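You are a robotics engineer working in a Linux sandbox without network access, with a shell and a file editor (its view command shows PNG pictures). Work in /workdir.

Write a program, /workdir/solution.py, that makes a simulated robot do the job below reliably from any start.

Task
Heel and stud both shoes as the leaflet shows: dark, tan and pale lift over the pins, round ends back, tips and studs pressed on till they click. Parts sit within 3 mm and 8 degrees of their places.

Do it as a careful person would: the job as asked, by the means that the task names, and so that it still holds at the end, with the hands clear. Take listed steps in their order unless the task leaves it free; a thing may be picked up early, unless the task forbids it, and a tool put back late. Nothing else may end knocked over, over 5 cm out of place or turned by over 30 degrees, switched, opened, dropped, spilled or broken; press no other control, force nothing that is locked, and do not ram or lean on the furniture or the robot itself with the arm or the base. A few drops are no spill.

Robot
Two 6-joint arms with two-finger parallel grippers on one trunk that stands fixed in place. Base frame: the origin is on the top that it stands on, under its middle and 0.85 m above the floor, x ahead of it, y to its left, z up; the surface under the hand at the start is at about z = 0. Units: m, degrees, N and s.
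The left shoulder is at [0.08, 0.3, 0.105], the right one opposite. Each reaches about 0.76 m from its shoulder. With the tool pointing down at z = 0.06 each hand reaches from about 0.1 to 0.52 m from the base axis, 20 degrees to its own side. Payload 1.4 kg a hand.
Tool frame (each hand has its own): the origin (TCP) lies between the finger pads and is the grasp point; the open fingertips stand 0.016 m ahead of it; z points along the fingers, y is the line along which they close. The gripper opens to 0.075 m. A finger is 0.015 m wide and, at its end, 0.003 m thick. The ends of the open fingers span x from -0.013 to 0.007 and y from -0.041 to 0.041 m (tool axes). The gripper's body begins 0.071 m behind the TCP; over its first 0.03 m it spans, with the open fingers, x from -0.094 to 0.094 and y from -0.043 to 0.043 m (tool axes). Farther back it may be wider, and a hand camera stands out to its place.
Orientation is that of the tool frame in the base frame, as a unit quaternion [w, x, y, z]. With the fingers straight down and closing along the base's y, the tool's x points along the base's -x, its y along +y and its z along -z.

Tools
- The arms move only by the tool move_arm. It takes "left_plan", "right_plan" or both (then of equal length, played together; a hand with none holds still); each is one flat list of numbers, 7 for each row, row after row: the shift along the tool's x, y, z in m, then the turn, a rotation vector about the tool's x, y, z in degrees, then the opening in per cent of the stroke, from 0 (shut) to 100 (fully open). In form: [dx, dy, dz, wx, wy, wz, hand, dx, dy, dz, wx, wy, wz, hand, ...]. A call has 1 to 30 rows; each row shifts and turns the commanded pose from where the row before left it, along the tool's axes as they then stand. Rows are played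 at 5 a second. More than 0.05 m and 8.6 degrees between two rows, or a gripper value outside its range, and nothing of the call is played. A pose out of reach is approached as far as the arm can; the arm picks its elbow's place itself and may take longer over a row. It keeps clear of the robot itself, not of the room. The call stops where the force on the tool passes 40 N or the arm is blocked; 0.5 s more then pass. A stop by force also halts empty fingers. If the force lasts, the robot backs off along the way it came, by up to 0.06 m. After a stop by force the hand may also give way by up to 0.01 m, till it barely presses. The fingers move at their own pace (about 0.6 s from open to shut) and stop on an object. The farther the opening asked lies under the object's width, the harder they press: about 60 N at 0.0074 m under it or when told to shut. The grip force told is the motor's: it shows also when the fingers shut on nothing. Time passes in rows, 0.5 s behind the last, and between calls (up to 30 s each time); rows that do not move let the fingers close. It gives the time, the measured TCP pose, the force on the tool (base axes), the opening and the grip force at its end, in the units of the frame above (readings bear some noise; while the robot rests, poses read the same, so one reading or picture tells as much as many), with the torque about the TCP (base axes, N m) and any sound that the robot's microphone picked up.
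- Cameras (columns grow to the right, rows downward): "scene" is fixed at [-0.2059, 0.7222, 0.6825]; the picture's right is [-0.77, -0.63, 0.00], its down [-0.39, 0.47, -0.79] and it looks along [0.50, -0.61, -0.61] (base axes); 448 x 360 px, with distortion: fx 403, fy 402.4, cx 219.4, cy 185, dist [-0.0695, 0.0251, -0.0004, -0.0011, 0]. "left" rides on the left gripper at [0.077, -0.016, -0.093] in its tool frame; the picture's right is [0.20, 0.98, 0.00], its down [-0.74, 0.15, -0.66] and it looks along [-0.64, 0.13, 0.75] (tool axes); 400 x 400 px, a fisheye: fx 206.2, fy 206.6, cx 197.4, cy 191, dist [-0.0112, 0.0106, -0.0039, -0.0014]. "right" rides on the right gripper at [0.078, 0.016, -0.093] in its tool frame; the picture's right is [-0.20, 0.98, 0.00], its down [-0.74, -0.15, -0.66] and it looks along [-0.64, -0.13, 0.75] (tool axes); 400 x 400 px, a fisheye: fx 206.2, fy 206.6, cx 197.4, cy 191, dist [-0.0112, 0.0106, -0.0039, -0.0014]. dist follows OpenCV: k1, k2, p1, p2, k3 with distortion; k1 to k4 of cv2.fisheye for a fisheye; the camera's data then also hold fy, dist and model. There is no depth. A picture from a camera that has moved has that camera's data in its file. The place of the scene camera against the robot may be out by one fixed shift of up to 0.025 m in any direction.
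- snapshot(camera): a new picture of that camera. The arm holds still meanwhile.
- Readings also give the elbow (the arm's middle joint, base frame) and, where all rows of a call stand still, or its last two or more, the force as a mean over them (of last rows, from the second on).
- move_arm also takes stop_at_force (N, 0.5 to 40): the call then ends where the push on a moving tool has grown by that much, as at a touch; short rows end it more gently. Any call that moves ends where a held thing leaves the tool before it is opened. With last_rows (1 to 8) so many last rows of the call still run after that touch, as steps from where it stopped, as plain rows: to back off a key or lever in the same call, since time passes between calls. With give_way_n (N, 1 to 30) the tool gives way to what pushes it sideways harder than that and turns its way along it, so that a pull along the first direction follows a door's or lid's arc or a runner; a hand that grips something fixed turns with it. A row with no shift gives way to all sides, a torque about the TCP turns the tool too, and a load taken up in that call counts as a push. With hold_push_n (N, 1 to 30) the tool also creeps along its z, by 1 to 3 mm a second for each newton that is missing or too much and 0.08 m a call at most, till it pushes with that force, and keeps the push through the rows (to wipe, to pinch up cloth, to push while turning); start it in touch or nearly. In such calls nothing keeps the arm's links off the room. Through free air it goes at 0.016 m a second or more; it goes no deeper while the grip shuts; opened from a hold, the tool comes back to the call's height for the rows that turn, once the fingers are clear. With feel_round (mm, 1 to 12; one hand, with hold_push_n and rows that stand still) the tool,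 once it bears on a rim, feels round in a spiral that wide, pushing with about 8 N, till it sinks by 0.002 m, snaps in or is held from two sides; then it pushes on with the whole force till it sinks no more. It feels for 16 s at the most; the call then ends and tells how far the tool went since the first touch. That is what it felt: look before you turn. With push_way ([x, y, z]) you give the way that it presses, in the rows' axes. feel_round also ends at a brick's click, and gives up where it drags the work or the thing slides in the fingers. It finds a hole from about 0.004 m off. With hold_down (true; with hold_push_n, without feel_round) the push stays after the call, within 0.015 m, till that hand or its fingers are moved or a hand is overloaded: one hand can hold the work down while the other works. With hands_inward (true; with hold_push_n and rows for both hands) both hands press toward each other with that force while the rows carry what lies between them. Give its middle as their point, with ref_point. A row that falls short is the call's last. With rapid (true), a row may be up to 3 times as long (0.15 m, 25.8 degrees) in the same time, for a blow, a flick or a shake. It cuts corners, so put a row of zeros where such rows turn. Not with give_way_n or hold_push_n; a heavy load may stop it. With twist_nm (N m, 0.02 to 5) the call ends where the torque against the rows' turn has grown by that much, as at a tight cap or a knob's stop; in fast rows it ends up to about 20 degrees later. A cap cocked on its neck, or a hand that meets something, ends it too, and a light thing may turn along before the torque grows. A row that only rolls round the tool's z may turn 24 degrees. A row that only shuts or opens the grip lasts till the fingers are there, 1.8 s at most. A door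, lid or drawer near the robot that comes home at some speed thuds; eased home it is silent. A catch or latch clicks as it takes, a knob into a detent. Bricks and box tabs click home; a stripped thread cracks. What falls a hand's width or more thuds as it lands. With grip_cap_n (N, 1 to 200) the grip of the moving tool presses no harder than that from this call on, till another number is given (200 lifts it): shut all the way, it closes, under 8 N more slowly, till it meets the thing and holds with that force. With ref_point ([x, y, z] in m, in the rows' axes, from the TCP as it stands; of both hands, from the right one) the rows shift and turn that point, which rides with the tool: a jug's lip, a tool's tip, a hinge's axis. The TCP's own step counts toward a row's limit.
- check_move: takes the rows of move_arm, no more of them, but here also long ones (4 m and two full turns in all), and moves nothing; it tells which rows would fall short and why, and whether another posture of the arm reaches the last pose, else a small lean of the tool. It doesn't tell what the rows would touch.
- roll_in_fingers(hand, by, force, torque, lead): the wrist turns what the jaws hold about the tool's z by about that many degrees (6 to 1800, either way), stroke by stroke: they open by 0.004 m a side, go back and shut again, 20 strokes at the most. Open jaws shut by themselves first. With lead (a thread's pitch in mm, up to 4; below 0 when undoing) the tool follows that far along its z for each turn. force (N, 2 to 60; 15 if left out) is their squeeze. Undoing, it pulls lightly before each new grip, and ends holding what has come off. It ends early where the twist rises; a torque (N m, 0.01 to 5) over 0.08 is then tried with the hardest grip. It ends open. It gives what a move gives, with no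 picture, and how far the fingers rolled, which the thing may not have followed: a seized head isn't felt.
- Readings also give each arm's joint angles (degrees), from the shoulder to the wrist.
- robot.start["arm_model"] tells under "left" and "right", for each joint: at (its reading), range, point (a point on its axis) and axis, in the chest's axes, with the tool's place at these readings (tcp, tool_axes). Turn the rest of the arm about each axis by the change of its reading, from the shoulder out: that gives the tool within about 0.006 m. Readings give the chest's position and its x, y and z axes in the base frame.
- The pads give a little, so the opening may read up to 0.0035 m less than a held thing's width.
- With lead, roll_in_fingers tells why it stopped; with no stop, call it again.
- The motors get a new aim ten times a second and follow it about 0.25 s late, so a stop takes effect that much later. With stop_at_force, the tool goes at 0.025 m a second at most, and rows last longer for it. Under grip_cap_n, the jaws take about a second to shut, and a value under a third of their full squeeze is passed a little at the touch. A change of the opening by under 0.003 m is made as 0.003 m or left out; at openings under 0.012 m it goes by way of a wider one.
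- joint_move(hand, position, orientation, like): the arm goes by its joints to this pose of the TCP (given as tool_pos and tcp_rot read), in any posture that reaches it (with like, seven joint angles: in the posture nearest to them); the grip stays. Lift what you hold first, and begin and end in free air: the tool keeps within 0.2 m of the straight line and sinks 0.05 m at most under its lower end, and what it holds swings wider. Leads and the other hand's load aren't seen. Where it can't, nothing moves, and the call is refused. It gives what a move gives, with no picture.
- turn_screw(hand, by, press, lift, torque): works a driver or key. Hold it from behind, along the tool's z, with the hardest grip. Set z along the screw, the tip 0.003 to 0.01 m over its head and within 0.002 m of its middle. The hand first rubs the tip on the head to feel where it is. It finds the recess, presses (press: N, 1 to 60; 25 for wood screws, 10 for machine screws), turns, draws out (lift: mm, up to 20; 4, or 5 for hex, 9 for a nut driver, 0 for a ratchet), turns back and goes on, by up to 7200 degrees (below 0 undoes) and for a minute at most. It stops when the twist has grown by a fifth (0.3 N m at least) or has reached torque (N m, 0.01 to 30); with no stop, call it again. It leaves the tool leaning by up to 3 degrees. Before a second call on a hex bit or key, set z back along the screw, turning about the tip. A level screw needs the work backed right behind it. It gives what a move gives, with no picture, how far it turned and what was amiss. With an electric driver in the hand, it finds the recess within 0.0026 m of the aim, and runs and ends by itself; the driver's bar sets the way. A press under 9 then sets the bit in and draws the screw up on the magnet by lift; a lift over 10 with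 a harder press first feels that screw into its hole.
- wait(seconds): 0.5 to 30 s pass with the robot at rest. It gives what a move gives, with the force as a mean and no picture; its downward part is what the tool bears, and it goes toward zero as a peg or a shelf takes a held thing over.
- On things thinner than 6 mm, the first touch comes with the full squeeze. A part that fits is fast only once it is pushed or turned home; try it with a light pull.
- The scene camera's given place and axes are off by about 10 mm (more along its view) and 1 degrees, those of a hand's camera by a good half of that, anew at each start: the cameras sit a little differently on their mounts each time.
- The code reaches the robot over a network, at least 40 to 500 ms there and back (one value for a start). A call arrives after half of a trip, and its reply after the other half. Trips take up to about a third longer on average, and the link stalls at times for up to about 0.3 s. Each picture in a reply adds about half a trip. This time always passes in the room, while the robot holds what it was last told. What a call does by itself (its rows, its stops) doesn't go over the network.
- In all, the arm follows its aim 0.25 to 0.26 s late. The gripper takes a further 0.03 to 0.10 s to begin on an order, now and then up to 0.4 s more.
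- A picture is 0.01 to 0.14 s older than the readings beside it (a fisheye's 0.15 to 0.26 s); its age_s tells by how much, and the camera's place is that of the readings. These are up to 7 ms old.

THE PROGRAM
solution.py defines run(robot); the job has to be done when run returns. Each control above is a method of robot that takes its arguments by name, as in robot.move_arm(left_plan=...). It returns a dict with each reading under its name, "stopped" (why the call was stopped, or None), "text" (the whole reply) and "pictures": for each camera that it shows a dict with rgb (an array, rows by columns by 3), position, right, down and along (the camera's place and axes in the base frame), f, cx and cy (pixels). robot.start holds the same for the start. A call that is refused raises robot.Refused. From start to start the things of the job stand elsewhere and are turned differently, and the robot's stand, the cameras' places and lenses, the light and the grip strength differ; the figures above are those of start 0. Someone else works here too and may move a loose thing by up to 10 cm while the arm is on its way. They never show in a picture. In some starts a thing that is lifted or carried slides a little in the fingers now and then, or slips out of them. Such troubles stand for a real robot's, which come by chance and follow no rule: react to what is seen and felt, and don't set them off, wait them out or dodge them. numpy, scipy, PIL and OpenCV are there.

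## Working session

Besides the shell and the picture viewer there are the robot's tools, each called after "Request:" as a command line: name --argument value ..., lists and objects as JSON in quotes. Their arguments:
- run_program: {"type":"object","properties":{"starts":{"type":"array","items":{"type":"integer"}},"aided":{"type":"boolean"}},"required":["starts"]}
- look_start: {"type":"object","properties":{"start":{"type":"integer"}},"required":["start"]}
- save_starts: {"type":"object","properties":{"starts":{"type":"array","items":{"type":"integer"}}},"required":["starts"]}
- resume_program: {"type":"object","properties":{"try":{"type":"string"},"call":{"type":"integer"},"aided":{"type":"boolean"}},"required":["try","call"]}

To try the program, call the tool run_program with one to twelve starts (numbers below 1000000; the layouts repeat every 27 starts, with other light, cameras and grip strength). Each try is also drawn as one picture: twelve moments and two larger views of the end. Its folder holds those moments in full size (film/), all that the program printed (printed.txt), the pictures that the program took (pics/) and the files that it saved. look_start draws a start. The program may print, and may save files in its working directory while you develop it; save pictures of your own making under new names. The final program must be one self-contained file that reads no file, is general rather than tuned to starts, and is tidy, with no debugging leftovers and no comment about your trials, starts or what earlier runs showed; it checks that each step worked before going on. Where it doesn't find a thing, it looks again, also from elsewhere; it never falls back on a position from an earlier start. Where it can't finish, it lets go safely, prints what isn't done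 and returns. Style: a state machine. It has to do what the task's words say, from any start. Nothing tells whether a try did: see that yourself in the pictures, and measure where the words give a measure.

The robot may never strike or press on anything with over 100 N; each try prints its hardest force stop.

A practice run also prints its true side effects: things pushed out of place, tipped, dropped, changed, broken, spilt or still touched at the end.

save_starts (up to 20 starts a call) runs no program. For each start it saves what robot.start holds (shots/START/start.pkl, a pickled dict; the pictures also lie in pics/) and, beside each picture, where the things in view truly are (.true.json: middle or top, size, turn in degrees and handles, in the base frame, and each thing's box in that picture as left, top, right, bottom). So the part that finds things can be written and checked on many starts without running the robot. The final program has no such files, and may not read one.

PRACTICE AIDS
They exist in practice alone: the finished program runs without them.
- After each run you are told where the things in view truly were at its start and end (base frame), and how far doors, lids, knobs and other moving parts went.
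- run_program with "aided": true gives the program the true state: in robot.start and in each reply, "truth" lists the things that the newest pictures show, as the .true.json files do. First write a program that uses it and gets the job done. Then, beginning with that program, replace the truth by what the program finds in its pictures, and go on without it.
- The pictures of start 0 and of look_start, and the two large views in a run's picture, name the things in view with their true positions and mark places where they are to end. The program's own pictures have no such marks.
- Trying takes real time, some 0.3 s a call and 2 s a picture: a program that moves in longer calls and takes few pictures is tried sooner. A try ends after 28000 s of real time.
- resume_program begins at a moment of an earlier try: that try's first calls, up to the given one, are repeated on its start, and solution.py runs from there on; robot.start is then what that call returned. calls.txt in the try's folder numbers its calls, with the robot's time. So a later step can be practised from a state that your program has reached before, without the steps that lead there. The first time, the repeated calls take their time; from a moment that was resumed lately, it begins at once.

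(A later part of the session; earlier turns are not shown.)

```bash
cd /workdir && cat src/h_arm.py src/i_bench.py
```

```text
# ---------------------------------------------------------------------------- moving an arm

class Stopped(Exception):
    """A move ended before its last row."""


class Arm:
    """One arm with its camera.  The joints are soft, so aims lead the wanted readings by their friction."""
    LAG = np.array([[-0.33, -0.6, -0.9, -0.55, -0.5, -0.35], [0.33, 0.6, 0.5, 0.55, 0.5, 0.35]])
    GIVE = 1 / np.array([64, 64, 64, 8, 8, 8]) / RAD
    ROW_SHIFT, ROW_TURN = 45.0, 8.2

    def __init__(self, robot, side):
        self.robot, self.side = robot, side
        self.chain = Chain(side)
        self.belief = Belief(self.chain)
        self.lag = self.LAG.copy()
        self.q, self.way = None, np.zeros(6)
        self.grip, self.clicks = Hand.STROKE, 0
        self.read(robot.start)
        self.aim = self.q.copy()

    @property
    def tool(self):
        return self.belief.tool(self.q, self.way)

    @property
    def camera(self):
        return self.tool @ self.belief.mount()

    def read(self, reply):
        w, x, y, z = reply[self.side + '_tcp_rot']
        place = np.asarray(reply[self.side + '_tool_pos']) * 1000
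        self.update(self.chain.ik(pose(Rotation.from_quat([x, y, z, w]).as_matrix(), place)))
        self.opening = reply[self.side + '_opening'] * 1000
        self.clicks += 'snap' in str(reply.get('heard'))
        self.clock = reply['clock']

    def update(self, q):
        if self.q is not None:
            travel = np.where(np.abs(q - self.q) > 0.1, q - self.q, 0)
            self.way = np.clip(self.way + travel / 0.17, -1, 1)
            self.belief.wander(travel)
        self.q = q

    def look(self, picture=None):
        view = View(picture or self.robot.snapshot(camera=self.side)['pictures'][self.side])
        self.update(self.chain.ik(view.read @ inv(self.chain.camera)))
        view.pose = self.camera
        for finger in Hand.fingers(self.opening):
            view.free &= ~view.cover(apply(inv(self.belief.mount()), finger), 2)
        return view

    def plan(self, aims):
        poses = [self.chain.fk(q) for q in aims]
        steps = [inv(before) @ after for before, after in zip(poses, poses[1:])]
        return [float(value) for step in steps
                for value in (*step[:3, 3] / 1000, *rotvec(step[:3, :3]), 100 * self.grip / Hand.STROKE)]

    def play(self, aims, grip=None, **options):
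        """Command these joint angles, one a row, and an opening in mm."""
        self.grip = self.grip if grip is None else float(np.clip(grip, 0, Hand.STROKE))
        aims = self.ramp([self.aim, *aims], self.ROW_SHIFT + 4, self.ROW_TURN + 0.3)
        for first in range(0, len(aims), 30):
            plan = self.plan([self.aim, *aims[first:first + 30]])
            reply = self.robot.move_arm(**{self.side + '_plan': plan}, **options)
            self.read(reply)
            self.aim = aims[first:first + 30][-1]
            if reply['stopped']:
                self.aim = self.q.copy()
                raise Stopped(reply['stopped'])

    def ramp(self, corners, shift=ROW_SHIFT, turn=ROW_TURN):
        """Joint angles that lead through the corners in steps no longer than given, without the first."""
        rows = []
        for a, b in zip(corners, corners[1:]):
            count = 1
            while True:
                poses = [self.chain.fk(q) for q in np.linspace(a, b, count + 1)]
                steps = np.array([difference(T, S) for S, T in zip(poses, poses[1:])])
                excess = max(length(steps[:, :3]).max() / shift, length(steps[:, 3:]).max() / turn)
                if excess <= 1:
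                    break
                count = max(count + 1, int(count * excess))
            rows += list(np.linspace(a, b, count + 1)[1:])
        return rows

    def follow(self, path, grip=None):
        """Make the readings follow a path of joint angles, and come to rest at its end."""
        last, way, lead, aims = self.q, self.way, self.aim - self.q, []
        for q in path:
            turning = np.abs(q - last) > 0.12
            way = np.where(turning, np.sign(q - last), way)
            last = np.where(turning, q, last)
            lead = np.where(turning, np.where(way > 0, self.lag[1], self.lag[0]), lead)
            aims.append(last + lead - self.belief.x[Belief.PLAY] * way * (last != self.q))
        start = self.q
        self.play(aims + aims[-1:], grip)
        for joint in np.flatnonzero((path[-1] - start) * way > 1):
            side = int(way[joint] > 0)
            seen = self.LAG[side, joint] + np.clip(self.aim - self.q - self.LAG[side], -0.5, 0.5)[joint]
            self.lag[side, joint] += 0.2 * (seen - self.lag[side, joint])
        self.way = way

    def line(self, T, pace, start=None):
        """Joint angles along the straight way to the true tool pose T."""
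        start = self.tool if start is None else start
        d = difference(T, start)
        count = int(max(length(d[:3]) / pace, length(d[3:]) / 7)) + 1
        path = [self.belief.joints(moved(start, d * (k + 1) / count)) for k in range(count)]
        return [np.clip(q, Chain.LOW + 2, Chain.HIGH - 2) for q in path if q is not None] or [self.q]

    def steer(self, T, pace=12.0, grip=None):
        self.follow(self.line(T, pace), grip)

    def anchor(self):
        """Tie the commanded pose, which drifts from call to call, to the aim again."""
        T = self.chain.fk(self.aim)
        x, y, z, w = Rotation.from_matrix(T[:3, :3]).as_quat()
        try:
            self.read(self.robot.joint_move(hand=self.side, position=(T[:3, 3] / 1000).tolist(),
                                            orientation=[w, x, y, z]))
        except self.robot.Refused:
            pass

    def allows(self, poses):
        """Whether the robot would let the tool pass through these true poses."""
        path = [self.aim] + [self.belief.joints(T) for T in poses]
        if any(q is None for q in path):
            return False
        plan = self.plan([path[0], *np.linspace(path[0], path[1], 4)[1:], *path[2:]])
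        try:
            text = self.robot.check_move(**{self.side + '_plan': plan})['text']
        except self.robot.Refused:
            return True
        return not any(f'row {row}:' in text for row in range(3, 3 + len(poses)))

    def pushing(self, q, at, force):
        """The aim that makes the tool point `at` push with a force while the joints stand at q."""
        return q + self.GIVE * self.chain.torques(q, at, force)

    def rise(self, height, pace=15.0, grip=None):
        self.steer(shifted(self.tool, UP * height), pace, grip)

    def wobble(self, at, down, around, turns=2):
        """Bear down on the tool point `at` while a sideways force goes round."""
        forces = [around * min(1, (k + 1) / 6) * compass(60 * k) - down * UP for k in range(6 * turns)] + [-down * UP]
        self.play([self.pushing(self.q, at, force) for force in forces])

    def press(self, at, most):
        """Press down on the tool point `at`, harder and harder till a click is heard, and ease off."""
        q, clicks = self.q.copy(), self.clicks
        try:
            for force in np.linspace(most / 2, most, 3):
                self.play(self.ramp([self.aim, self.pushing(q, at, -force * UP)], 15, 4))
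                if self.clicks > clicks:
                    break
        except Stopped:
            return
        self.play(self.ramp([self.aim, self.pushing(q, at, -2 * UP)], 25, 6))

    def fingers(self, opening, **options):
        self.play([self.aim], opening, **options)


# ---------------------------------------------------------------------------- what is in an arm's way

class Part:
    """A loose part and what is known about it."""

    def __init__(self, shape, T, outlines=()):
        self.shape, self.T, self.outlines = shape, T, list(outlines)
        self.seen, self.failures = 1, 0

    @property
    def middle(self):
        return apply(self.T, self.shape.middle)

    def distance(self, points):
        if self.shape is STUD:
            return length(points - self.middle) - 11
        return box_distance(apply(inv(self.T), points), self.shape.low - 5 * UP, self.shape.high + 5 * UP)


class Ground:
    """Map of heights, from colours: bare wood, pale boards, what lies on those, and other things.

    Other things count as low at their rims and as tall farther in; so does what has not been seen.
    """
    PITCH, TOPS = 2, np.array([8, 18, 40, 900])

    def __init__(self, open_corners):
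        self.points = level_grid(np.arange(-100, 760, self.PITCH), np.arange(-760, 760, self.PITCH), 8)
        size = self.points.shape[:2]
        self.warmth, self.weight = np.zeros(size), np.zeros(size)
        self.footprints = np.zeros(size, np.uint8)
        self.corners = list(open_corners)
        self.open = self.within(self.corners, 45)
        self.rebuild([])

    def cells(self, points):
        cells = np.round((np.asarray(points)[..., :2] - self.points[0, 0, :2]) / self.PITCH).astype(int)
        return np.clip(cells, 0, np.array(self.points.shape[:2]) - 1)

    def within(self, corners, margin):
        mask = np.zeros(self.points.shape[:2], np.uint8)
        cv2.fillConvexPoly(mask, cv2.convexHull(self.cells(corners)[:, ::-1].astype(np.int32)), 1)
        return self.PITCH * depth_in(mask == 0) <= margin

    def add(self, view):
        colour, seen = view.at(self.points)
        red, green, blue = np.moveaxis(colour, -1, 0)
        warmth = (red - blue) / (green + 1)
        steepness = unit(view.pose[:3, 3] - self.points)[..., 2]
        plain = seen & (steepness > 0.45) & (green > 0.45 * view.light) & (red > 0.92 * green) & (warmth < 0.8)
        self.weight += plain * steepness ** 10
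        self.warmth += plain * steepness ** 10 * warmth

    def board(self, warmth, near):
        """Masks of the pale patches with a sharp rim, and of the rectangle round the largest group of them."""
        values, split = warmth[near], 0.33
        for _ in range(5):
            if (values < split).any() and (values > split).any():
                split = (np.percentile(values[values < split], 30) + np.median(values[values > split])) / 2
        patches = cv2.connectedComponents(morph(near & (warmth < split), cv2.MORPH_OPEN, 5).view(np.uint8))[1]
        pale = np.zeros_like(near)
        for patch in sorted((patches == k + 1 for k in range(patches.max())), key=lambda patch: -patch.sum()):
            rim, level = morph(patch, cv2.MORPH_DILATE, 9) & near & (warmth > split), np.median(warmth[patch])
            if (patch.sum() > 120 and rim.any() and np.median(warmth[rim]) > level + 0.13
                    and abs(level - np.median(warmth[pale if pale.any() else patch])) < 0.05):
                pale |= patch
        if not pale.any():
            return pale, pale
        groups = cv2.connectedComponents(morph(pale, cv2.MORPH_DILATE, 25).view(np.uint8))[1] * pale
        members = self.points[groups == np.bincount(groups[pale]).argmax(), :2]
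        return pale, self.within(cv2.boxPoints(cv2.minAreaRect(members.astype(np.float32))), 0)

    def rebuild(self, parts):
        for part in parts:
            radius = int((part.shape.radius + 6) / self.PITCH)
            cv2.circle(self.footprints, self.cells(part.middle)[::-1].tolist(), radius, 1, -1)
        self.corners += [part.middle[:2] for part in parts if part.seen > 1]
        plain, footprints = self.weight > 0, self.footprints > 0
        warmth = self.warmth / (self.weight + 1e-9)
        pale, board = self.board(warmth, self.within(self.corners, 45) & (self.weight > 0.02))
        level = np.median(warmth[pale]) if pale.any() else 0.15
        cold, wood = plain & (warmth < level + 0.1), morph(plain & (warmth > level + 0.06), cv2.MORPH_OPEN, 5)
        groups = cv2.connectedComponents(wood.view(np.uint8))[1]
        other = ~(board | wood & np.isin(groups, groups[self.open]))
        tall = (self.PITCH * depth_in(other) > 22) & ~self.open
        other = morph(other & ~footprints, cv2.MORPH_OPEN, 9)
        raised = morph(board & ~cold & ~footprints, cv2.MORPH_OPEN, 7)
        self.fields = self.PITCH * np.array([depth_in(~solid) - depth_in(solid)
                                             for solid in (board, raised, other, tall & ~footprints)])

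    def beside(self, points):
        """Level distances of points from the solids of each height."""
        cells = self.cells(points)
        return self.fields[:, cells[..., 0], cells[..., 1]]

    def distance(self, points, floor):
        """Distance of points from the table and from all that is higher than `floor` for each."""
        beside, above = self.beside(points), points[:, 2] - self.TOPS[:, None]
        distance = np.hypot(np.maximum(beside, 0), np.maximum(above, 0)) + np.minimum(np.maximum(beside, above), 0)
        return np.minimum(np.where(self.TOPS[:, None] > floor, distance, 99).min(0), np.where(floor < 0, points[:, 2], 99))


class Bench:
    """The table as one arm knows it, and that arm's ways over it."""

    def __init__(self, arm, jack):
        self.arm, self.jack = arm, jack
        self.parts, self.to_jack = [], None
        self.ground = Ground([corner[:2] * [1, side] for corner in (arm.chain.base, arm.tool[:3, 3]) for side in (1, -1)])

    def distance(self, points, but=None):
        """Distance of points from the robot's stand, the jack and the parts but one."""
        distances = [column_distance(points, [-30, 0], 40, 900)]
        for side in (1, -1):
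            distances += [box_distance(points, [20, 300 * side - 105, -20], [105, 300 * side + 105, 12]),
                          column_distance(points, [60, 300 * side], 45, 150)]
        if self.to_jack is None:
            distances.append(box_distance(points, [60, -180, 0], [480, 220, 150]))
        else:
            distances.append(self.jack.distance(apply(self.to_jack, points)))
        return np.min(distances + [part.distance(points) for part in self.parts if part is not but], 0)

    def gaps(self, q, opening, but=None, load=(), floor=-1):
        """Room left round each ball of the hand and its load.  Fingertips may touch what is under `floor`."""
        chain, belief = self.arm.chain, self.arm.belief
        centres, radii = Hand.balls(opening, chain.sign)
        centres, radii = np.vstack([centres, *load]), np.r_[radii, np.full(len(load), 4)]
        T, joints, _ = chain.links(q + belief.x[Belief.OFFSET])
        motor = joints[4] + 55 * unit((joints[3] - joints[1]) * [1, 1, 0]) - 10 * UP
        points = apply(belief.stand(), np.vstack([apply(T, centres), joints[3:5], motor]))
        floors = np.r_[np.where(centres[:, 2] > -10, floor, -1), -1, -1, -1]
        gaps = np.minimum(self.distance(points, but), self.ground.distance(points, floors)) - np.r_[radii, 45, 45, 40]
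        spans = length((apply(T, [[-44, 0, -80], chain.camera[:3, 3]]) - chain.base)[:, :2])
        return np.r_[gaps, (spans - [143, 90]) / 2]

    def cost(self, T, opening, but=None, floor=-1):
        """How bad a tool pose is: infinite out of reach, large where the hand comes near things."""
        q = self.arm.belief.joints(T)
        margin = self.arm.chain.margin(q)
        if margin < 2.5:
            return np.inf
        lack = np.maximum(-self.gaps(q, opening, but, floor=floor), 0)
        return lack.max() ** 2 + lack.sum() / 4 + 2 * max(7 - margin, 0) + (q[5] / 60) ** 2

    def spots(self, part, room):
        """A few places near a part, well apart, with flat and free ground this far around."""
        points = self.ground.points[::5, ::5].reshape(-1, 3)
        offset = points - self.arm.chain.base
        points = points[(abs(length(offset[:, :2]) - 275) < 85) & (offset[:, 0] > 90)]
        board, *higher = self.ground.beside(points)
        points[:, 2] = 8 * (board < 0)
        free = np.min([abs(board), *higher, self.distance(points + 8 * UP, part)], 0)
        rank = length(points - part.middle) / 10 + 5 * np.maximum(room - free, 0) - np.minimum(free, 2.5 * room) / 3
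        spots = []
        for k in np.argsort(rank)[:400]:
            if len(spots) < 4 and free[k] > room - 8 and all(length(points[k] - other) > 60 for other in spots):
                spots.append(points[k])
        return spots

    def travel(self, T, grip=None, but=None, load=()):
        """Go to T: up, across at the lowest height that is clear, and down."""
        arm = self.arm
        opening = max(arm.opening, grip or 0)
        start, goal = arm.tool, arm.belief.joints(T)
        if arm.chain.margin(goal) < -8:
            raise Stopped('out of reach')
        goal = np.clip(goal, Chain.LOW + 1.5, Chain.HIGH - 1.5)
        best, most = None, -np.inf
        for height in (0, 50, 75, 105, 140, 175, 200, 225, 250):
            ends = [shifted(S, UP * max(height - S[2, 3], 0)) for S in (start, T)]
            rise = arm.line(ends[0], 30, start) if height > start[2, 3] + 3 else [arm.q]
            fall = arm.line(ends[1], 30, T)[::-1] + [goal] if height > T[2, 3] + 3 else [goal]
            across = arm.ramp([rise[-1], fall[0]])
            probes = np.linspace(rise[-1], fall[0], 2 * len(across) + 1)
            gap = min(self.gaps(q, opening, but, load).min() for q in probes)
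            if gap > most + 2:
                best, most = rise + across + fall[1:], gap
            if gap > 10:
                break
        arm.follow(best[:-1] + [goal + 0.3 * (best[-2] - goal), goal], grip)
        arm.anchor()
        if np.abs(arm.q - goal).max() > 6:
            arm.aim = arm.q.copy()
            raise Stopped('fell short')
```

```bash
cd /workdir && cat src/j_work.py
```

```text
# ---------------------------------------------------------------------------- handling the parts

class Work:
    """What an arm does with its parts.  `held` is the pose in the tool's frame of the part in its fingers."""
    EASY, HARD = 12, 400
    REGRIP = 30

    def __init__(self, robot, side, jack):
        self.arm, self.jack = Arm(robot, side), jack
        self.bench, self.belief = Bench(self.arm, jack), self.arm.belief
        self.part = self.held = None

    def pose(self, p, heading, lean):
        """A tool pose given for the left arm, mirrored for the right one."""
        sign = self.arm.chain.sign
        return tool_pose(np.multiply(p, [1, sign, 1]), heading * sign, lean)

    def on_jack(self, T):
        return self.belief.thing(Belief.JACK) @ T

    def sight(self, slot, shape, view, share, free=None):
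        """Fit a shape where it is expected, and learn from the fit if it is a good one."""
        arm = self.arm
        fit = Sighting(view, shape, *self.belief.expect(slot, arm.q, arm.way), free)
        good = fit.share > share and fit.count >= 12 and fit.surprise < 6
        if good:
            self.belief.learn(slot, arm.q, arm.way, fit)
            view.pose = arm.camera
        return good

    def see_jack(self, view):
        free = view.free
        if self.held is not None:
            free = free & ~view.cover(apply(inv(self.belief.mount()) @ self.held, self.part.shape.corners), 4)
        for _ in range(2):
            if self.sight(Belief.JACK, self.jack, view, 0.55, free):
                self.bench.to_jack = inv(self.belief.thing(Belief.JACK))
                return True
            self.belief.loosen(Belief.JACK, [4, 4, 0, 0, 0, 1])
        return False

    def find_jack(self, view):
        guess = pose(p=[255, 30, 0])
        for T in placings(view, self.jack, [moved(guess, [0, 0, 0, 0, 0, yaw]) for yaw in range(-20, 21, 4)],
                          square(108, 4), 3.0)[:4]:
            self.belief.place(Belief.JACK, T, [15, 15, 0.1, 0.05, 0.05, 4])
            if self.sight(Belief.JACK, self.jack, view, 0.65):
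                self.bench.to_jack = inv(self.belief.thing(Belief.JACK))
                return True
        return False

    def take_stock(self, view):
        """Bring the list of loose parts up to date with a picture."""
        bench, eye = self.bench, view.pose[:3, 3]
        missed = list(bench.parts)
        for new in self.detect(TopView(view)):
            if self.jack.hides(apply(bench.to_jack, [new.middle]), apply(bench.to_jack, eye), 20)[0]:
                continue
            apart = [length(np.cross(old.middle - eye, unit(new.middle - eye))) + 99 * (old.shape is not new.shape)
                     for old in missed]
            if min(apart, default=99) < 0.4 * new.shape.radius + 8:
                old = missed.pop(int(np.argmin(apart)))
                old.seen = min(old.seen + 1, 3)
                self.merge(old, new, view)
            else:
                bench.parts.append(new)
        for part in missed:
            around = part.middle + (part.shape.radius + 8) * CIRCLE
            if view.at(around)[1].all() and unit(eye - part.middle)[2] > 0.7:
                part.seen -= 1
        bench.parts = [part for part in bench.parts if part.seen > 0]

    def grip_cost(self, part, grip):
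        T, held = self.grip_pose(part, grip)
        opening, floor = self.opening(part.shape, held), self.bottom(part.shape, part.T) + 6
        cost = self.bench.cost(T, opening, part, floor)
        if cost < np.inf:
            cost += self.bench.cost(shifted(T, 50 * UP), opening, part)
        return cost, held

    def plan(self, part, thorough=True):
        """The grips of a part with what each costs till the part can be fitted, the cheapest first."""
        plans, onward = [], {}
        options = sorted(((cost + extra, grip, held) for grip, extra in self.grips(part)
                          for cost, held in [self.grip_cost(part, grip)] if cost < self.HARD), key=lambda x: x[0])
        direct = min((cost for cost, _, held in options if self.ready(held)), default=np.inf)
        for cost, grip, held in options:
            if self.ready(held) and (cost == direct or cost < self.REGRIP):
                plans.append((cost, grip))
            elif cost + self.REGRIP < direct:
                key = tuple(np.round(self.grip_key(held)))
                if key not in onward:
                    ways = self.ways_down(part, held) if thorough else [(self.stages(held) * self.REGRIP,)]
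                    onward[key] = ways[0][0] if ways else np.inf
                plans.append((cost + self.REGRIP + onward[key], grip))
        return sorted((plan for plan in plans if plan[0] < self.HARD), key=lambda plan: plan[0])

    def ways_down(self, part, held):
        """Cost, tool pose and resulting pose for each way to lay a held part down, the best first."""
        ways, opening = [], self.opening(part.shape, held)
        for spot in self.bench.spots(part, part.shape.radius + 14):
            radial = bearing(spot - self.arm.chain.base)
            for released, settled, grip, extra in self.lay_downs(part.shape, held, spot, radial):
                T = released @ inv(held)
                cost = extra + self.bench.cost(T, opening, part, spot[2] + 6) + length(spot - part.middle) / 40
                if cost < self.HARD:
                    cost += self.bench.cost(self.grip_pose(Part(part.shape, settled), grip)[0], opening, part, spot[2] + 6)
                    ways.append((cost, T, settled))
        return sorted((way for way in ways if way[0] < self.HARD), key=lambda way: way[0])

    def load(self):
        return [] if self.held is None else apply(self.held, self.part.shape.corners[::6])

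    def grips_part(self):
        """Whether the fingers stand as far apart as the held part is wide."""
        return abs(self.arm.opening - self.width(self.part.shape, self.held) + 1) < 5

    @staticmethod
    def width(shape, held):
        return np.ptp(apply(held, shape.corners)[:, 1])

    def opening(self, shape, held):
        return min(self.width(shape, held) + 17, Hand.STROKE)

    @staticmethod
    def bottom(shape, T):
        points = np.vstack([shape.corners, STEM_END]) if shape is STUD else shape.corners
        return apply(T, points)[:, 2].min()

    def servo(self, aim, tolerance, looks):
        """Bring the held part to aim(), a pose in the room, looking after each move.  False if it is not held."""
        for _ in range(looks):
            self.arm.steer(aim() @ inv(self.held), 4)
            view = self.arm.look()
            if not self.measure(view):
                return False
            self.see_jack(view)
            error = difference(self.arm.tool @ self.held, aim())
            if length(error[:2]) < tolerance and abs(error[2]) < 2.5 and length(error[3:]) < 2.5:
                break
        return True


class HeelWork(Work):
    """The lifts and tips: gripped lengthwise, and slid onto the pins from the left."""
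    SQUEEZE = 25

    @staticmethod
    def detect(top):
        return [Part(shape, T) for shape, T in top.heels()]

    @staticmethod
    def merge(old, new, view):
        if length(new.middle - view.pose[:3, 3]) < 280 or length(new.middle - old.middle) > 12:
            old.T = new.T

    def begin_tracking(self, part):
        self.belief.place(Belief.PART, part.T, [4, 4, 4, 3, 3, 4])

    def locate(self, part, view):
        if not self.sight(Belief.PART, part.shape, view, 0.6):
            return False
        part.T = self.belief.thing(Belief.PART)
        return part.shape in heel_kinds(view, part.T)

    @staticmethod
    def grips(part):
        return [((heading, lean), extra) for heading in (-90, 0, 90, 180) for lean, extra in ((20, 0), (10, 4))]

    @staticmethod
    def grip_pose(part, grip):
        """The tool's pose for a grip, and the part's pose in the tool's frame."""
        (heading, lean), shape, T = grip, part.shape, part.T
        if angle(T[:3, 2], UP) < 5:
            T = pose(rot(UP * bearing(T[:3, 0])), T[:3, 3])
        pinch = Hand.pinch(lean, 2.4 if shape is TIP else 3.3)
        local = tool_pose(shape.middle if heading % 180 else 4 * X, heading, lean, pinch)
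        return T @ local, inv(local)

    @staticmethod
    def ready(held):
        return held[1, 0] > 0.9 and -5 < np.arcsin(-held[0, 2]) / RAD < 32

    @staticmethod
    def grip_key(held):
        return held[1, :2]

    @staticmethod
    def stages(held):
        return 0.3

    @staticmethod
    def lay_downs(shape, held, spot, radial):
        for yaw in radial + 90 + np.arange(-90, 91, 15):
            T = pose(rot(UP * yaw), spot + UP * shape.height / 2 - rot(UP * yaw) @ shape.middle)
            yield T, T, (-90, 20), 0

    def measure(self, view, fresh=False):
        """Find the held part in a picture: first where it was, then as if it had slid."""
        to_camera = inv(self.belief.mount())
        turn = np.kron(np.eye(2), to_camera[:3, :3])
        fits = []
        for spread in ([0.6, 0.4, 0.6, 0.5, 1.2, 0.5], [4, 1, 4, 2, 8, 2]):
            covariance = turn @ np.diag(np.square(spread)) @ turn.T
            fits.append(Sighting(view, self.part.shape, to_camera @ self.held, covariance))
            if fits[0].share > 0.85 and fits[0].surprise < 4:
                break
        fit = fits[-1] if fits[-1].share > fits[0].share + 0.08 else fits[0]
        if fit.share > 0.5:
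            self.held = inv(to_camera) @ fit.Z
        return self.grips_part()

    def hover(self, place, height):
        return shifted(self.on_jack(place), UP * (Jack.PIN_TOP + self.part.shape.height / 2 - place[2, 3] + height))

    def above(self, place):
        """How far the held part is above its place."""
        return (self.arm.tool @ self.held - self.on_jack(place))[2, 3]

    def thread(self, place, miss):
        """Lower the part onto the pins, aiming off by `miss`.  True if it went on."""
        arm, at = self.arm, self.held[:3, 3]
        if not self.servo(lambda: shifted(self.hover(place, 4), miss[0] * Y + miss[1] * X), 0.9, 4):
            return False
        blocked = Jack.PIN_TOP + self.part.shape.height / 2 - place[2, 3]
        arm.rise(blocked - self.above(place) - (5 if self.part.shape is TIP else 9), 2.5)
        if self.part.shape is TIP or self.above(place) > blocked - 5.5:
            arm.wobble(at, 3.5, 3)
        if self.part.shape is TIP:
            return self.above(place) < blocked - 1.5
        if self.above(place) > blocked - 4.5:
            return False
        arm.rise(-self.above(place) - 3, 6)
        if self.above(place) > 2:
            arm.wobble(at, 6, 2, 1)
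        return self.above(place) < 6

    def in_place(self, place, view):
        shape = self.part.shape
        fit = Sighting(view, shape, *in_camera(view, self.on_jack(place), [1.5, 1.5, 2, 2, 2, 3]))
        error = difference(view.pose @ fit.Z, self.on_jack(place))
        return shape in heel_kinds(view, view.pose @ fit.Z) and length(error[:3]) < 4 and length(error[3:]) < 8

    def tap_pose(self, place):
        top = apply(self.on_jack(place), self.part.shape.middle + UP * self.part.shape.height / 2)
        return top, -90, 12


class StudWork(Work):
    """The studs: gripped by the head at a slant, and dragged over the sole till the stem drops into its hole."""
    SQUEEZE, SLANT = 40, 35
    RESTS = np.array([0, 42, 90, 180])
    LEANS = {0: 35, 42: -7, 90: -15, 180: -30}
    TILTS = np.arccos(-Outline.AXES[:, 2]) / RAD
    ODDNESS = np.minimum(np.abs(TILTS[:, None] - RESTS) / 2 + [0, 2, 2, 2], 5).min(1)

    def detect(self, top):
        parts = [Part(STUD, pose(p=outline.centre), [outline]) for outline in top.studs()]
        for part in parts:
            self.estimate(part)
        return parts

    def merge(self, old, new, view):
        old.outlines += new.outlines
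        self.estimate(old)

    def estimate(self, part):
        """Work out a stud's pose from its last outlines."""
        outlines = part.outlines[-5:]
        weights, _ = Outline.weights(self.ODDNESS + sum(outline.cost for outline in outlines))
        last = outlines[-1].camera
        H, g = np.diag([0, 0, 8.0 ** -2]), 14 * UP / 8.0 ** 2
        for outline in outlines:
            travel = difference(outline.camera, last)
            noise = 0.25 + length(travel[:3]) / 150 + length(travel[3:]) / 15
            centre, information = outline.information(weights, noise)
            H, g = H + information, g + information @ centre
        stem = unit(weights @ Outline.AXES)
        tilt = angle(stem, -UP)
        rest = self.RESTS[np.abs(self.RESTS - tilt).argmin()]
        tilt = rest if abs(rest - tilt) < 10 else tilt
        part.T = stud_pose(np.linalg.solve(H, g), self.tilted(tilt, bearing(stem)))

    @staticmethod
    def tilted(tilt, heading):
        return compass(heading) * np.sin(tilt * RAD) - UP * np.cos(tilt * RAD)

    def begin_tracking(self, part):
        pass

    def locate(self, part, view):
        if not part.outlines or part.outlines[-1].view is not view:
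            outline = Outline(view, view.pose, part.middle, 6)
            if outline.agreed < 14:
                return False
            part.outlines.append(outline)
            self.estimate(part)
        return True

    def grips(self, part):
        stem = -part.T[:3, 2]
        tilt = angle(stem, -UP)
        if np.sin(tilt * RAD) < 0.2:
            headings = [(heading, 0) for heading in range(0, 360, 12)]
        else:
            swing = min(8 / np.sin(tilt * RAD) ** 2, 50)
            headings = [(bearing(stem) + side + off * swing, 5 * abs(off)) for side in (0, 180) for off in (-1, 0, 1)]
        leans = {-30, -15, 5, 20, 35} | ({round(self.SLANT - tilt)} if tilt < 62 else set())
        return [((heading, lean), extra) for heading, extra in headings for lean in leans]

    @staticmethod
    def grip_pose(part, grip):
        """The tool's pose for a grip, and the stud's pose in the tool's frame once the fingers have squared it."""
        heading, lean = grip
        flat = part.T[2, 2] < -0.9
        T = tool_pose(part.middle, heading, lean, Hand.pinch(lean, 2.5 if flat else 3.1))
        held = inv(T) @ part.T
        return T, stud_pose(held[:3, 3], unit(-held[:3, 2] * [1, 0, 1]))

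    @staticmethod
    def slant(held):
        """The angle from the fingers to the stem, toward the camera."""
        return np.arctan2(-held[0, 2], -held[2, 2]) / RAD

    def ready(self, held):
        return abs(self.slant(held) - self.SLANT) < 11

    def grip_key(self, held):
        return [self.slant(held) / 10]

    def stages(self, held):
        return 1.3 * (abs(self.slant(held)) > 95) + 0.3

    @staticmethod
    def width(shape, held):
        return 18

    def lay_downs(self, shape, held, spot, radial):
        slant = self.slant(held)
        for tilt, slack, extra in ((0, 4, 5), (42, 16, 0), (90, 24, 1.2 * self.REGRIP), (180, 20, 2.4 * self.REGRIP)):
            for side in (1, -1):
                ideal = wrapped(slant - side * tilt)
                lean = np.clip(ideal, -20, 38)
                if abs(lean - ideal) > slack or side < 0 and tilt % 180 == 0:
                    continue
                for heading in radial + np.arange(-100, 101, 25):
                    released = tool_pose(spot, heading, lean, held[:3, 3]) @ held
                    released = shifted(released, UP * (spot[2] - self.bottom(shape, released)))
                    next_heading = radial if tilt % 180 == 0 else heading + 90 - 90 * side
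                    settled = stud_pose(released[:3, 3], self.tilted(tilt, next_heading + 180))
                    settled = shifted(settled, UP * (spot[2] - self.bottom(shape, settled)))
                    yield released, settled, (next_heading, self.LEANS[tilt]), extra + abs(lean - ideal) / 3

    def measure(self, view):
        """Find the held stud in a picture."""
        outline = Outline(view, self.belief.mount(), self.held[:3, 3], 2)
        if outline.agreed >= 9:
            turned = np.arccos(np.clip(Outline.AXES @ -self.held[:3, 2], -1, 1)) / RAD
            weights, _ = Outline.weights(outline.cost + np.minimum((turned / 5) ** 2, 6) + (Outline.AXES[:, 1] / 0.06) ** 2)
            centre, information = outline.information(weights, 0.3)
            prior = np.diag([1.2, 0.5, 1.2]) ** 2
            centre = self.held[:3, 3] + np.linalg.solve(information + np.linalg.inv(prior),
                                                        information @ (centre - self.held[:3, 3]))
            self.held = stud_pose(centre, unit((weights @ Outline.AXES) * [1, 0, 1]))
        return self.grips_part()

    def way_in(self, place):
        """A hole's mouth, the level direction from the arm toward it, and the stem's tilt on the way in."""
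        hole = apply(self.on_jack(place), -4.7 * UP)
        return hole, unit((hole - self.arm.chain.base) * [1, 1, 0]), min(15, 52 - self.slant(self.held))

    def hover(self, place, height, miss=(0, 0)):
        hole, ahead, tilt = self.way_in(place)
        end = hole + (5 + miss[1]) * ahead + miss[0] * np.cross(UP, ahead) + height * UP
        return tool_pose(end, bearing(ahead), self.slant(self.held) + tilt, apply(self.held, STEM_END)) @ self.held

    def thread(self, place, miss):
        """Drag the tilted stem back over its hole and stand it up.  True if it went in."""
        arm = self.arm
        if not self.servo(lambda: self.hover(place, 4, miss), 1.3, 3):
            return False
        (hole, ahead, tilt), end = self.way_in(place), apply(self.held, STEM_END)
        side = np.cross(UP, ahead)
        arm.rise(hole[2] - apply(arm.tool, end)[2] - 5, 2)
        T, aims = arm.chain.fk(arm.q), []
        for k in range(13):
            force = -3.5 * UP - 2 * min(1, k / 4) * ahead + 1.5 * np.cos(90 * k * RAD) * side
            aims.append(arm.pushing(arm.chain.ik(shifted(T, -k * ahead)), end, force))
        arm.play(aims)
        T, aims = arm.chain.fk(arm.q), []
        for k in range(14):
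            R = rot(side * (tilt - 2) * np.clip((k - 2) / 10, 0, 1)) @ T[:3, :3]
            force = -6 * UP + 2 * (k < 13) * compass(60 * k)
            aims.append(arm.pushing(arm.chain.ik(pose(R, apply(T, end) - R @ end)), end, force))
        arm.play(aims)
        view = arm.look()
        if not self.measure(view):
            return False
        self.see_jack(view)
        offset = apply(arm.tool @ self.held, STEM_END) - self.way_in(place)[0]
        return offset[2] < -2.2 and abs(offset @ side) < 2.5 and abs(offset @ ahead) < 4.5

    def in_place(self, place, view):
        centre = self.on_jack(place)[:3, 3]
        outline = Outline(view, view.pose, centre, 4)
        if outline.agreed < 12:
            return False
        weights, _ = Outline.weights(outline.cost + (self.TILTS / 6) ** 2)
        return length(np.cross(weights @ outline.centres - centre, outline.toward)) < 3

    def tap_pose(self, place):
        top = apply(self.on_jack(place), 4.5 * UP)
        return top, bearing(top - self.arm.chain.base), 33
```

```bash
cd /workdir && cat src/k_job.py dev/hook.py tmp/replay.py
```

```text
# ---------------------------------------------------------------------------- the job

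class Job:
    """The state machine.  Each state is a method that returns the next one."""
    JACK_VIEWS = [([250, 120, 215], -60, 35), ([215, 170, 188], -100, 27), ([205, 70, 212], -15, 34),
                  ([300, 150, 215], -70, 35), ([180, 120, 215], -50, 30)]
    TABLE_VIEWS = [([385, 290, 140], 0, 3), ([230, 215, 145], -26, 2), ([230, 370, 145], 18, 2),
                   ([290, 300, 145], -50, 3), ([290, 300, 145], 50, 3), ([400, 230, 165], -40, 10),
                   ([330, 420, 145], 25, 3), ([170, 470, 145], 57, 3)]
    PARKING = ([300, 320, 150], 0, 15)
    MISSES = [(0, 0), (0, 0), (1.8, 0), (-1.8, 0), (0, 1.8), (0, -1.8), (3, 0), (-3, 0)]
    MOST_GRIPS, MOST_STOPS, MOST_TIME = 9, 25, 3600

    def __init__(self, robot):
        self.jack = Jack()
        self.todo = self.jack.places()
        self.heels, self.studs = HeelWork(robot, 'left', self.jack), StudWork(robot, 'right', self.jack)
        self.work = self.heels
        self.grip, self.views, self.doubts = None, [], []
        self.grips = self.misses = self.taps = self.clicks = self.stops = 0

    @property
    def arm(self):
        return self.work.arm

    @property
    def bench(self):
        return self.work.bench

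    @property
    def shape(self):
        return self.todo[0][0]

    @property
    def place(self):
        return self.todo[0][1]

    def run(self):
        state = self.calibrate
        while state:
            try:
                state = state()
            except (Stopped, self.arm.robot.Refused):
                self.stops += 1
                state = self.recover if self.stops < self.MOST_STOPS else None
        self.report()

    def calibrate(self):
        """Find the jack, and with it how the arm and its camera differ from their readings."""
        work, arm = self.work, self.arm
        work.sight(None, Fingers(arm.opening), arm.look(), 0.5)
        good = 0
        for view_pose in self.JACK_VIEWS:
            self.bench.travel(work.pose(*view_pose))
            view = arm.look()
            if work.see_jack(view) if good else work.find_jack(view):
                good += 1
                self.bench.ground.add(view)
            if good == 3:
                return self.survey
        return self.survey if good >= 2 else self.give_up

    def survey(self):
        """Map the arm's side of the table and list the loose parts there."""
        for view_pose in self.TABLE_VIEWS[:3][::-1]:
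            self.look_from(view_pose)
        self.views = self.TABLE_VIEWS[3:] + self.JACK_VIEWS
        return self.choose

    def look_from(self, view_pose):
        self.bench.travel(self.work.pose(*view_pose), Hand.STROKE)
        view = self.arm.look()
        self.bench.ground.add(view)
        self.work.take_stock(view)
        self.bench.ground.rebuild(self.bench.parts)

    def search(self):
        """No part for the next place is known: look from elsewhere."""
        while self.views:
            view_pose = self.views.pop(0)
            if self.bench.cost(self.work.pose(*view_pose), Hand.STROKE) < 50:
                self.look_from(view_pose)
                return self.choose
        return self.give_up

    def choose(self):
        """Pick the part for the next place that is easiest to take."""
        work = self.work
        if self.grips >= self.MOST_GRIPS or self.arm.clock > self.MOST_TIME:
            return self.give_up
        ranked = []
        for part in self.bench.parts:
            plans = work.plan(part, False) if part.shape is self.shape and part.failures < 4 else []
            if plans:
                ranked.append((plans[0][0] + 40 * part.failures + 60 * (part.seen < 2), part))
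        if not ranked:
            return self.search
        work.part = min(ranked, key=lambda pair: pair[0])[1]
        return self.reach

    def reach(self):
        """Settle on a grip, go over the part and look whether it is still as known."""
        work, arm, part = self.work, self.arm, self.work.part
        self.grip = None
        for _, grip in work.plan(part)[:8]:
            T, held = work.grip_pose(part, grip)
            if arm.allows([shifted(T, 55 * UP), T]):
                self.grip = grip
                break
        if self.grip is None:
            part.failures += 2
            return self.choose
        self.bench.travel(shifted(T, 55 * UP), work.opening(part.shape, held))
        view = arm.look()
        work.take_stock(view)
        work.begin_tracking(part)
        if not work.locate(part, view):
            return self.forget
        if part not in self.bench.parts:
            self.bench.parts.append(part)
        return self.close_in if self.grip_suits(held) else self.rethink

    def grip_suits(self, planned):
        work, part = self.work, self.work.part
        T, held = work.grip_pose(part, self.grip)
        turn = (inv(T) @ part.T)[:3, 2]
        return (angle(turn, planned[:3, 2]) < 20 and angle(held[:3, 2], planned[:3, 2]) < 9
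                and work.grip_cost(part, self.grip)[0] < work.HARD)

    def rethink(self):
        self.work.part.failures += 0.4
        return self.choose

    def forget(self):
        """The part is not where it was: drop it from the list and look around."""
        self.bench.parts = [part for part in self.bench.parts if part is not self.work.part]
        self.work.held = None
        self.grips += 0.5
        self.views = self.TABLE_VIEWS + self.JACK_VIEWS
        return self.choose

    def close_in(self):
        """Come down on the part in steps, correcting by a picture after each."""
        work, arm, part = self.work, self.arm, self.work.part
        planned = work.grip_pose(part, self.grip)[1]
        for height, pace in ((18, 10), (0, 4), (0, 2), (0, 2)):
            arm.steer(shifted(work.grip_pose(part, self.grip)[0], height * UP), pace)
            found = work.locate(part, arm.look())
            if height and not found:
                return self.forget
            if not self.grip_suits(planned):
                arm.rise(30)
                return self.rethink
            error = difference(arm.tool, work.grip_pose(part, self.grip)[0])
            if not height and (not found or abs(error[2]) < 0.9 and length(error[:2]) < 1.8):
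                break
        return self.grasp

    def grasp(self):
        """Shut the fingers, lift the part and check that it came along."""
        work, arm, part = self.work, self.arm, self.work.part
        self.grips += 1
        held = inv(arm.tool) @ part.T
        work.held = pose(work.grip_pose(part, self.grip)[1][:3, :3], held[:3, 3])
        work.held[1, 3] -= apply(work.held, part.shape.middle)[1]
        arm.fingers(0, grip_cap_n=work.SQUEEZE)
        if not work.grips_part():
            arm.fingers(work.opening(part.shape, work.held))
            work.held, part.outlines = None, []
            part.failures += 1
            arm.rise(30)
            return self.choose
        self.bench.parts.remove(part)
        arm.rise(30, 8)
        return self.route

    def route(self):
        """Decide, from how the part sits in the fingers, whether it can be fitted so."""
        work = self.work
        if not work.measure(self.arm.look()):
            return self.lose
        return self.carry if work.ready(work.held) else self.turn

    def turn(self):
        """Lay the part down so that the next grip is a better one."""
        work, arm, part = self.work, self.arm, self.work.part
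        ways = (way for way in work.ways_down(part, work.held)[:10] if arm.allows([shifted(way[1], 25 * UP), way[1]]))
        _, T, settled = next(ways, (0, part.T @ inv(work.held), part.T))
        released = T @ work.held
        self.bench.travel(shifted(T, 25 * UP), load=work.load())
        if not work.measure(arm.look()):
            return self.lose
        arm.steer(shifted(released @ inv(work.held), -2 * UP), 4)
        settled = shifted(settled, ((arm.tool @ work.held)[:3, 3] - released[:3, 3]) * [1, 1, 0])
        arm.fingers(work.opening(part.shape, work.held))
        part.T, part.outlines, part.seen, work.held = settled, [], 3, None
        self.bench.parts.append(part)
        arm.rise(30, 10)
        work.begin_tracking(part)
        work.locate(part, arm.look())
        return self.choose

    def carry(self):
        work = self.work
        self.bench.travel(work.hover(self.place, 16) @ inv(work.held), load=work.load())
        view = self.arm.look()
        if not work.measure(view):
            return self.lose
        work.see_jack(view)
        self.misses = 0
        return self.fit

    def fit(self):
        """Get the part onto its pins or into its hole, aiming a little differently after a miss."""
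        work, arm = self.work, self.arm
        if work.thread(self.place, self.MISSES[self.misses]):
            return self.seat
        if not work.grips_part():
            return self.lose
        self.misses += 1
        arm.rise((work.hover(self.place, 14) - arm.tool @ work.held)[2, 3], 6)
        arm.anchor()
        if not work.measure(arm.look()):
            return self.lose
        return self.fit if self.misses < len(self.MISSES) and work.ready(work.held) else self.turn

    def seat(self):
        """Press a tip or stud home, and let go."""
        work, arm = self.work, self.arm
        self.clicks, self.taps = arm.clicks, 0
        if self.shape in (TIP, STUD):
            arm.press(work.held[:3, 3], 27)
        arm.fingers(work.width(self.shape, work.held) + 9)
        work.held = None
        arm.rise(25, 8)
        return self.verify

    def verify(self):
        """Check by a picture that the part is in its place, and by its click that it is fast."""
        work, arm = self.work, self.arm
        view = arm.look()
        work.see_jack(view)
        there = work.in_place(self.place, view)
        fast = arm.clicks > self.clicks or self.shape not in (TIP, STUD)
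        if there and fast:
            return self.advance
        if there and self.taps < 3:
            return self.tap
        if there or self.shape in (TIP, STUD) and fast:
            self.doubts.append(self.name(self.todo[0]))
            return self.advance
        return self.lose

    def tap(self):
        """Press on the part with the shut fingertips."""
        work, arm = self.work, self.arm
        self.taps += 1
        top, heading, lean = work.tap_pose(self.place)
        at = Hand.CORNERS[0] - X
        arm.steer(tool_pose(top + 16 * UP, heading, lean, at), 10, 0)
        arm.anchor()
        work.see_jack(arm.look())
        top = work.tap_pose(self.place)[0]
        arm.steer(tool_pose(top - 3 * UP, heading, lean, at), 3)
        arm.press(at, 28 + 2 * self.taps)
        arm.rise(28, 8, 30)
        return self.verify

    def advance(self):
        """Go on to the next place, with the other arm when the heels are done."""
        self.jack.fitted.append(self.todo.pop(0))
        self.grips, self.views = 0, self.TABLE_VIEWS + self.JACK_VIEWS
        if self.todo and (self.shape is not STUD or self.work is self.studs):
            return self.choose
        self.park()
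        if not self.todo:
            return None
        self.work = self.studs
        return self.calibrate

    def lose(self):
        """The part has left the fingers: look for it anew."""
        self.work.held = None
        self.arm.rise(15, 8, min(self.arm.opening + 25, Hand.STROKE))
        return self.survey

    def recover(self):
        """A move was stopped: get clear, and go on from what the fingers hold."""
        work, arm = self.work, self.arm
        arm.anchor()
        holding = work.held is not None and work.grips_part()
        arm.rise(np.clip(190 - arm.tool[2, 3], 0, 35), 8)
        if holding:
            return self.route
        if work.part:
            work.part.failures += 1
        work.held = None
        return self.calibrate if self.bench.to_jack is None else self.survey

    def give_up(self):
        self.park()

    def park(self):
        self.bench.travel(self.work.pose(*self.PARKING), Hand.STROKE)

    @staticmethod
    def name(item):
        shape, place = item
        return f"{shape.name} on the {'left' if place[1, 3] > 0 else 'right'} shoe"

    def report(self):
        for doubt in self.doubts:
            print('Not confirmed:', doubt)
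        for item in self.todo:
            print('Not done:', self.name(item))
        if not self.todo and not self.doubts:
            print('Both shoes are heeled and studded.')


def run(robot):
    Job(robot).run()


# ======== practice hook
import pickle, time, traceback
np.set_printoptions(precision=1, suppress=True, linewidth=220)
LOG, OUT = [], open('verbose.txt', 'w')
def note(*a): print(*a, file=OUT, flush=True)
def strip(r):
    if not isinstance(r, dict): return r
    r = dict(r)
    if r.get('pictures'): r['pictures'] = {k: dict(p, rgb=cv2.imencode('.png', np.asarray(p['rgb']))[1]) for k, p in r['pictures'].items()}
    return r
class Recorder:
    def __init__(s, robot): s.robot, s.start, s.Refused = robot, robot.start, robot.Refused; LOG.append(('start', {}, strip(robot.start))); s.truth = robot.start.get('truth') or []; s.clock = 0
    def __getattr__(s, name):
        def call(**kw):
            try: r = getattr(s.robot, name)(**kw)
            except s.robot.Refused as ex: LOG.append((name, kw, str(ex))); note('   REFUSED', name, ex); raise
            LOG.append((name, kw, strip(r))); s.truth = r.get('truth') or s.truth; s.clock = r.get('clock', s.clock)
            if r.get('stopped'): note('   STOPPED', name, r['stopped'])
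            if r.get('heard'): note('   HEARD', r['heard'], 'call', len(LOG) - 1)
            return r
        return call
def wrap(cls, name, after, before=None):
    f = getattr(cls, name)
    def g(s, *a, **k):
        pre = before(s, *a, **k) if before else None
        r = f(s, *a, **k); after(s, r, pre, *a, **k); return r
    g.__name__ = name; setattr(cls, name, g)
def hook(robot):
    TJ = [x for x in robot.truth if 'jack' in x['name']]
    J = pose(rot(UP * (TJ[0]['yaw'] + 90)), [TJ[0]['centre'][0] * 1000, TJ[0]['centre'][1] * 1000, 0]) if TJ else None
    def true(w, shape, T):
        if J is None: return ''
        G = w.belief.thing(Belief.JACK) @ inv(J); c = apply(T, shape.middle - 3.5 * UP * (shape is STUD))
        xs = [x for x in robot.truth if shape.name.split()[0] in x['name']]
        if not xs: return 'no truth'
        x = min(xs, key=lambda x: length(apply(G, np.array(x['centre']) * 1000) - c)); e = c - apply(G, np.array(x['centre']) * 1000)
        return '| err %s tilt %.0f/%d' % (e, angle(T[:3, 2], UP), x['tilt']) + ('' if shape is STUD else ' dyaw %.0f' % wrapped(bearing(T[:3, 0]) - bearing(G[:3, 0]) - x['yaw'] - 90))
    F = []
    wrap(Sighting, '__init__', lambda s, r, p, *a, **k: F.append('%.2f/%d/h%d/s%.1f' % (s.share, s.count, s.holes, s.surprise)))
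    wrap(Outline, '__init__', lambda s, r, p, *a, **k: F.append('o%d' % s.agreed))
    clear = lambda *a, **k: F.clear()
    wrap(Work, 'see_jack', lambda s, r, p, v: note('   jack', r, *F, '#%d' % (len(LOG) - 1), *([] if s.held is None else ['held at', (inv(s.on_jack(JOB.place)) @ s.arm.tool @ s.held)[:3, 3], true(s, s.part.shape, s.arm.tool @ s.held)])), clear)
    wrap(Work, 'find_jack', lambda s, r, p, v: note('   find_jack', r, *F, s.belief.thing(Belief.JACK)[:3, 3]), clear)
    wrap(Work, 'take_stock', lambda s, r, p, v: note('   stock #%d' % (len(LOG) - 1), *['%s(%.0f,%.0f|%.0f)x%d' % (q.shape.name[:2], *q.middle[:2], angle(q.T[:3, 2], UP) if q.shape is STUD else bearing(q.T[:3, 0]), q.seen) for q in s.bench.parts]))
    wrap(Work, 'plan', lambda s, r, p, part, thorough=True: thorough and note('   plan', part.shape.name, part.middle, ['%.0f:%.0f/%.0f' % (c, *g) for c, g in r[:3]]))
    wrap(Work, 'ways_down', lambda s, r, p, part, held: s.held is not None and note('   ways', ['%.0f:%s t%.0f' % (c, T[:3, 3], angle(S[:3, 2], UP)) for c, T, S in r[:2]]))
    for W in (HeelWork, StudWork):
        wrap(W, 'locate', lambda s, r, p, part, v: note('   locate', r, *F, '#%d' % (len(LOG) - 1), part.middle, 'off', (s.arm.tool - s.grip_pose(part, JOB.grip)[0])[:3, 3], true(s, part.shape, part.T)), clear)
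        wrap(W, 'measure', lambda s, r, p, v: note('   measure', r, *F, '#%d' % (len(LOG) - 1), 'open %.1f' % s.arm.opening, s.held[:3, 3], 'slant %.0f' % StudWork.slant(s.held)), clear)
        wrap(W, 'thread', lambda s, r, p, place, miss: note('   thread', r, miss, (inv(s.on_jack(place)) @ s.arm.tool @ s.held)[:3, 3], true(s, s.part.shape, s.arm.tool @ s.held)))
        wrap(W, 'in_place', lambda s, r, p, place, v: note('   in_place', r, *F, '#%d' % (len(LOG) - 1), true(s, s.part.shape, s.on_jack(place))), clear)
    wrap(Arm, 'wobble', lambda s, r, p, *a: note('   wobble', a[1:], (s.tool - p)[:3, 3]), lambda s, *a: s.tool)
    wrap(Arm, 'press', lambda s, r, p, *a: note('   press', a[1:], difference(s.tool, p), LOG[-2][2].get(s.side + '_force')), lambda s, *a: s.tool)
    for name in 'calibrate survey search choose reach rethink forget close_in grasp route turn carry fit seat verify tap advance lose recover give_up'.split():
        wrap(Job, name, lambda *a: None, lambda s, name=name: note('%s t=%.0f call=%d todo=%d' % (name.upper(), robot.clock, len(LOG) - 1, len(s.todo))) or STATES.append(name))
STATES = []
def run(robot):
    global JOB
    robot = Recorder(robot); t = time.time(); hook(robot); JOB = Job(robot)
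    try: SETUP(JOB) if 'SETUP' in globals() else None; JOB.run()
    except Exception: print(traceback.format_exc()[-900:]); note(traceback.format_exc())
    finally:
        pickle.dump(LOG, open('log.pkl', 'wb'))
        print('real %.0f robot %.0f cpu %.0f' % (time.time() - t, robot.clock, time.process_time()), {k: STATES.count(k) for k in 'search rethink forget grasp turn fit tap lose recover'.split() if k in STATES})
# python3 tmp/replay.py RUN [call]  : replays a recorded run with the present src; in scripts: job=replay(run,call)
exec(open('/workdir/tmp/c.py').read())
import os
class End(BaseException): pass
def unstrip(r):
    r=dict(r)
    if r.get('pictures'): r['pictures']={k:dict(p,rgb=cv2.imdecode(p['rgb'],-1)) for k,p in r['pictures'].items()}
    return r
class Replay:
    class Refused(Exception): pass
    def __init__(s,run,upto): s.log=pickle.load(open(run+'/log.pkl','rb')); s.start=unstrip(s.log[0][2]); s.n=0; s.upto=upto
    def __getattr__(s,name):
        def call(**kw):
            s.n+=1
            if s.n>min(s.upto,len(s.log)-1): raise End()
            if s.log[s.n][0]!=name: print('diverged at',s.n,name,s.log[s.n][0]); raise End()
            r=s.log[s.n][2]
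            if isinstance(r,str): raise s.Refused(r)
            return unstrip(r)
        return call
def replay(run,upto=10**9):
    job=Job(Replay(run,upto))
    try: job.run()
    except End: pass
    return job
```

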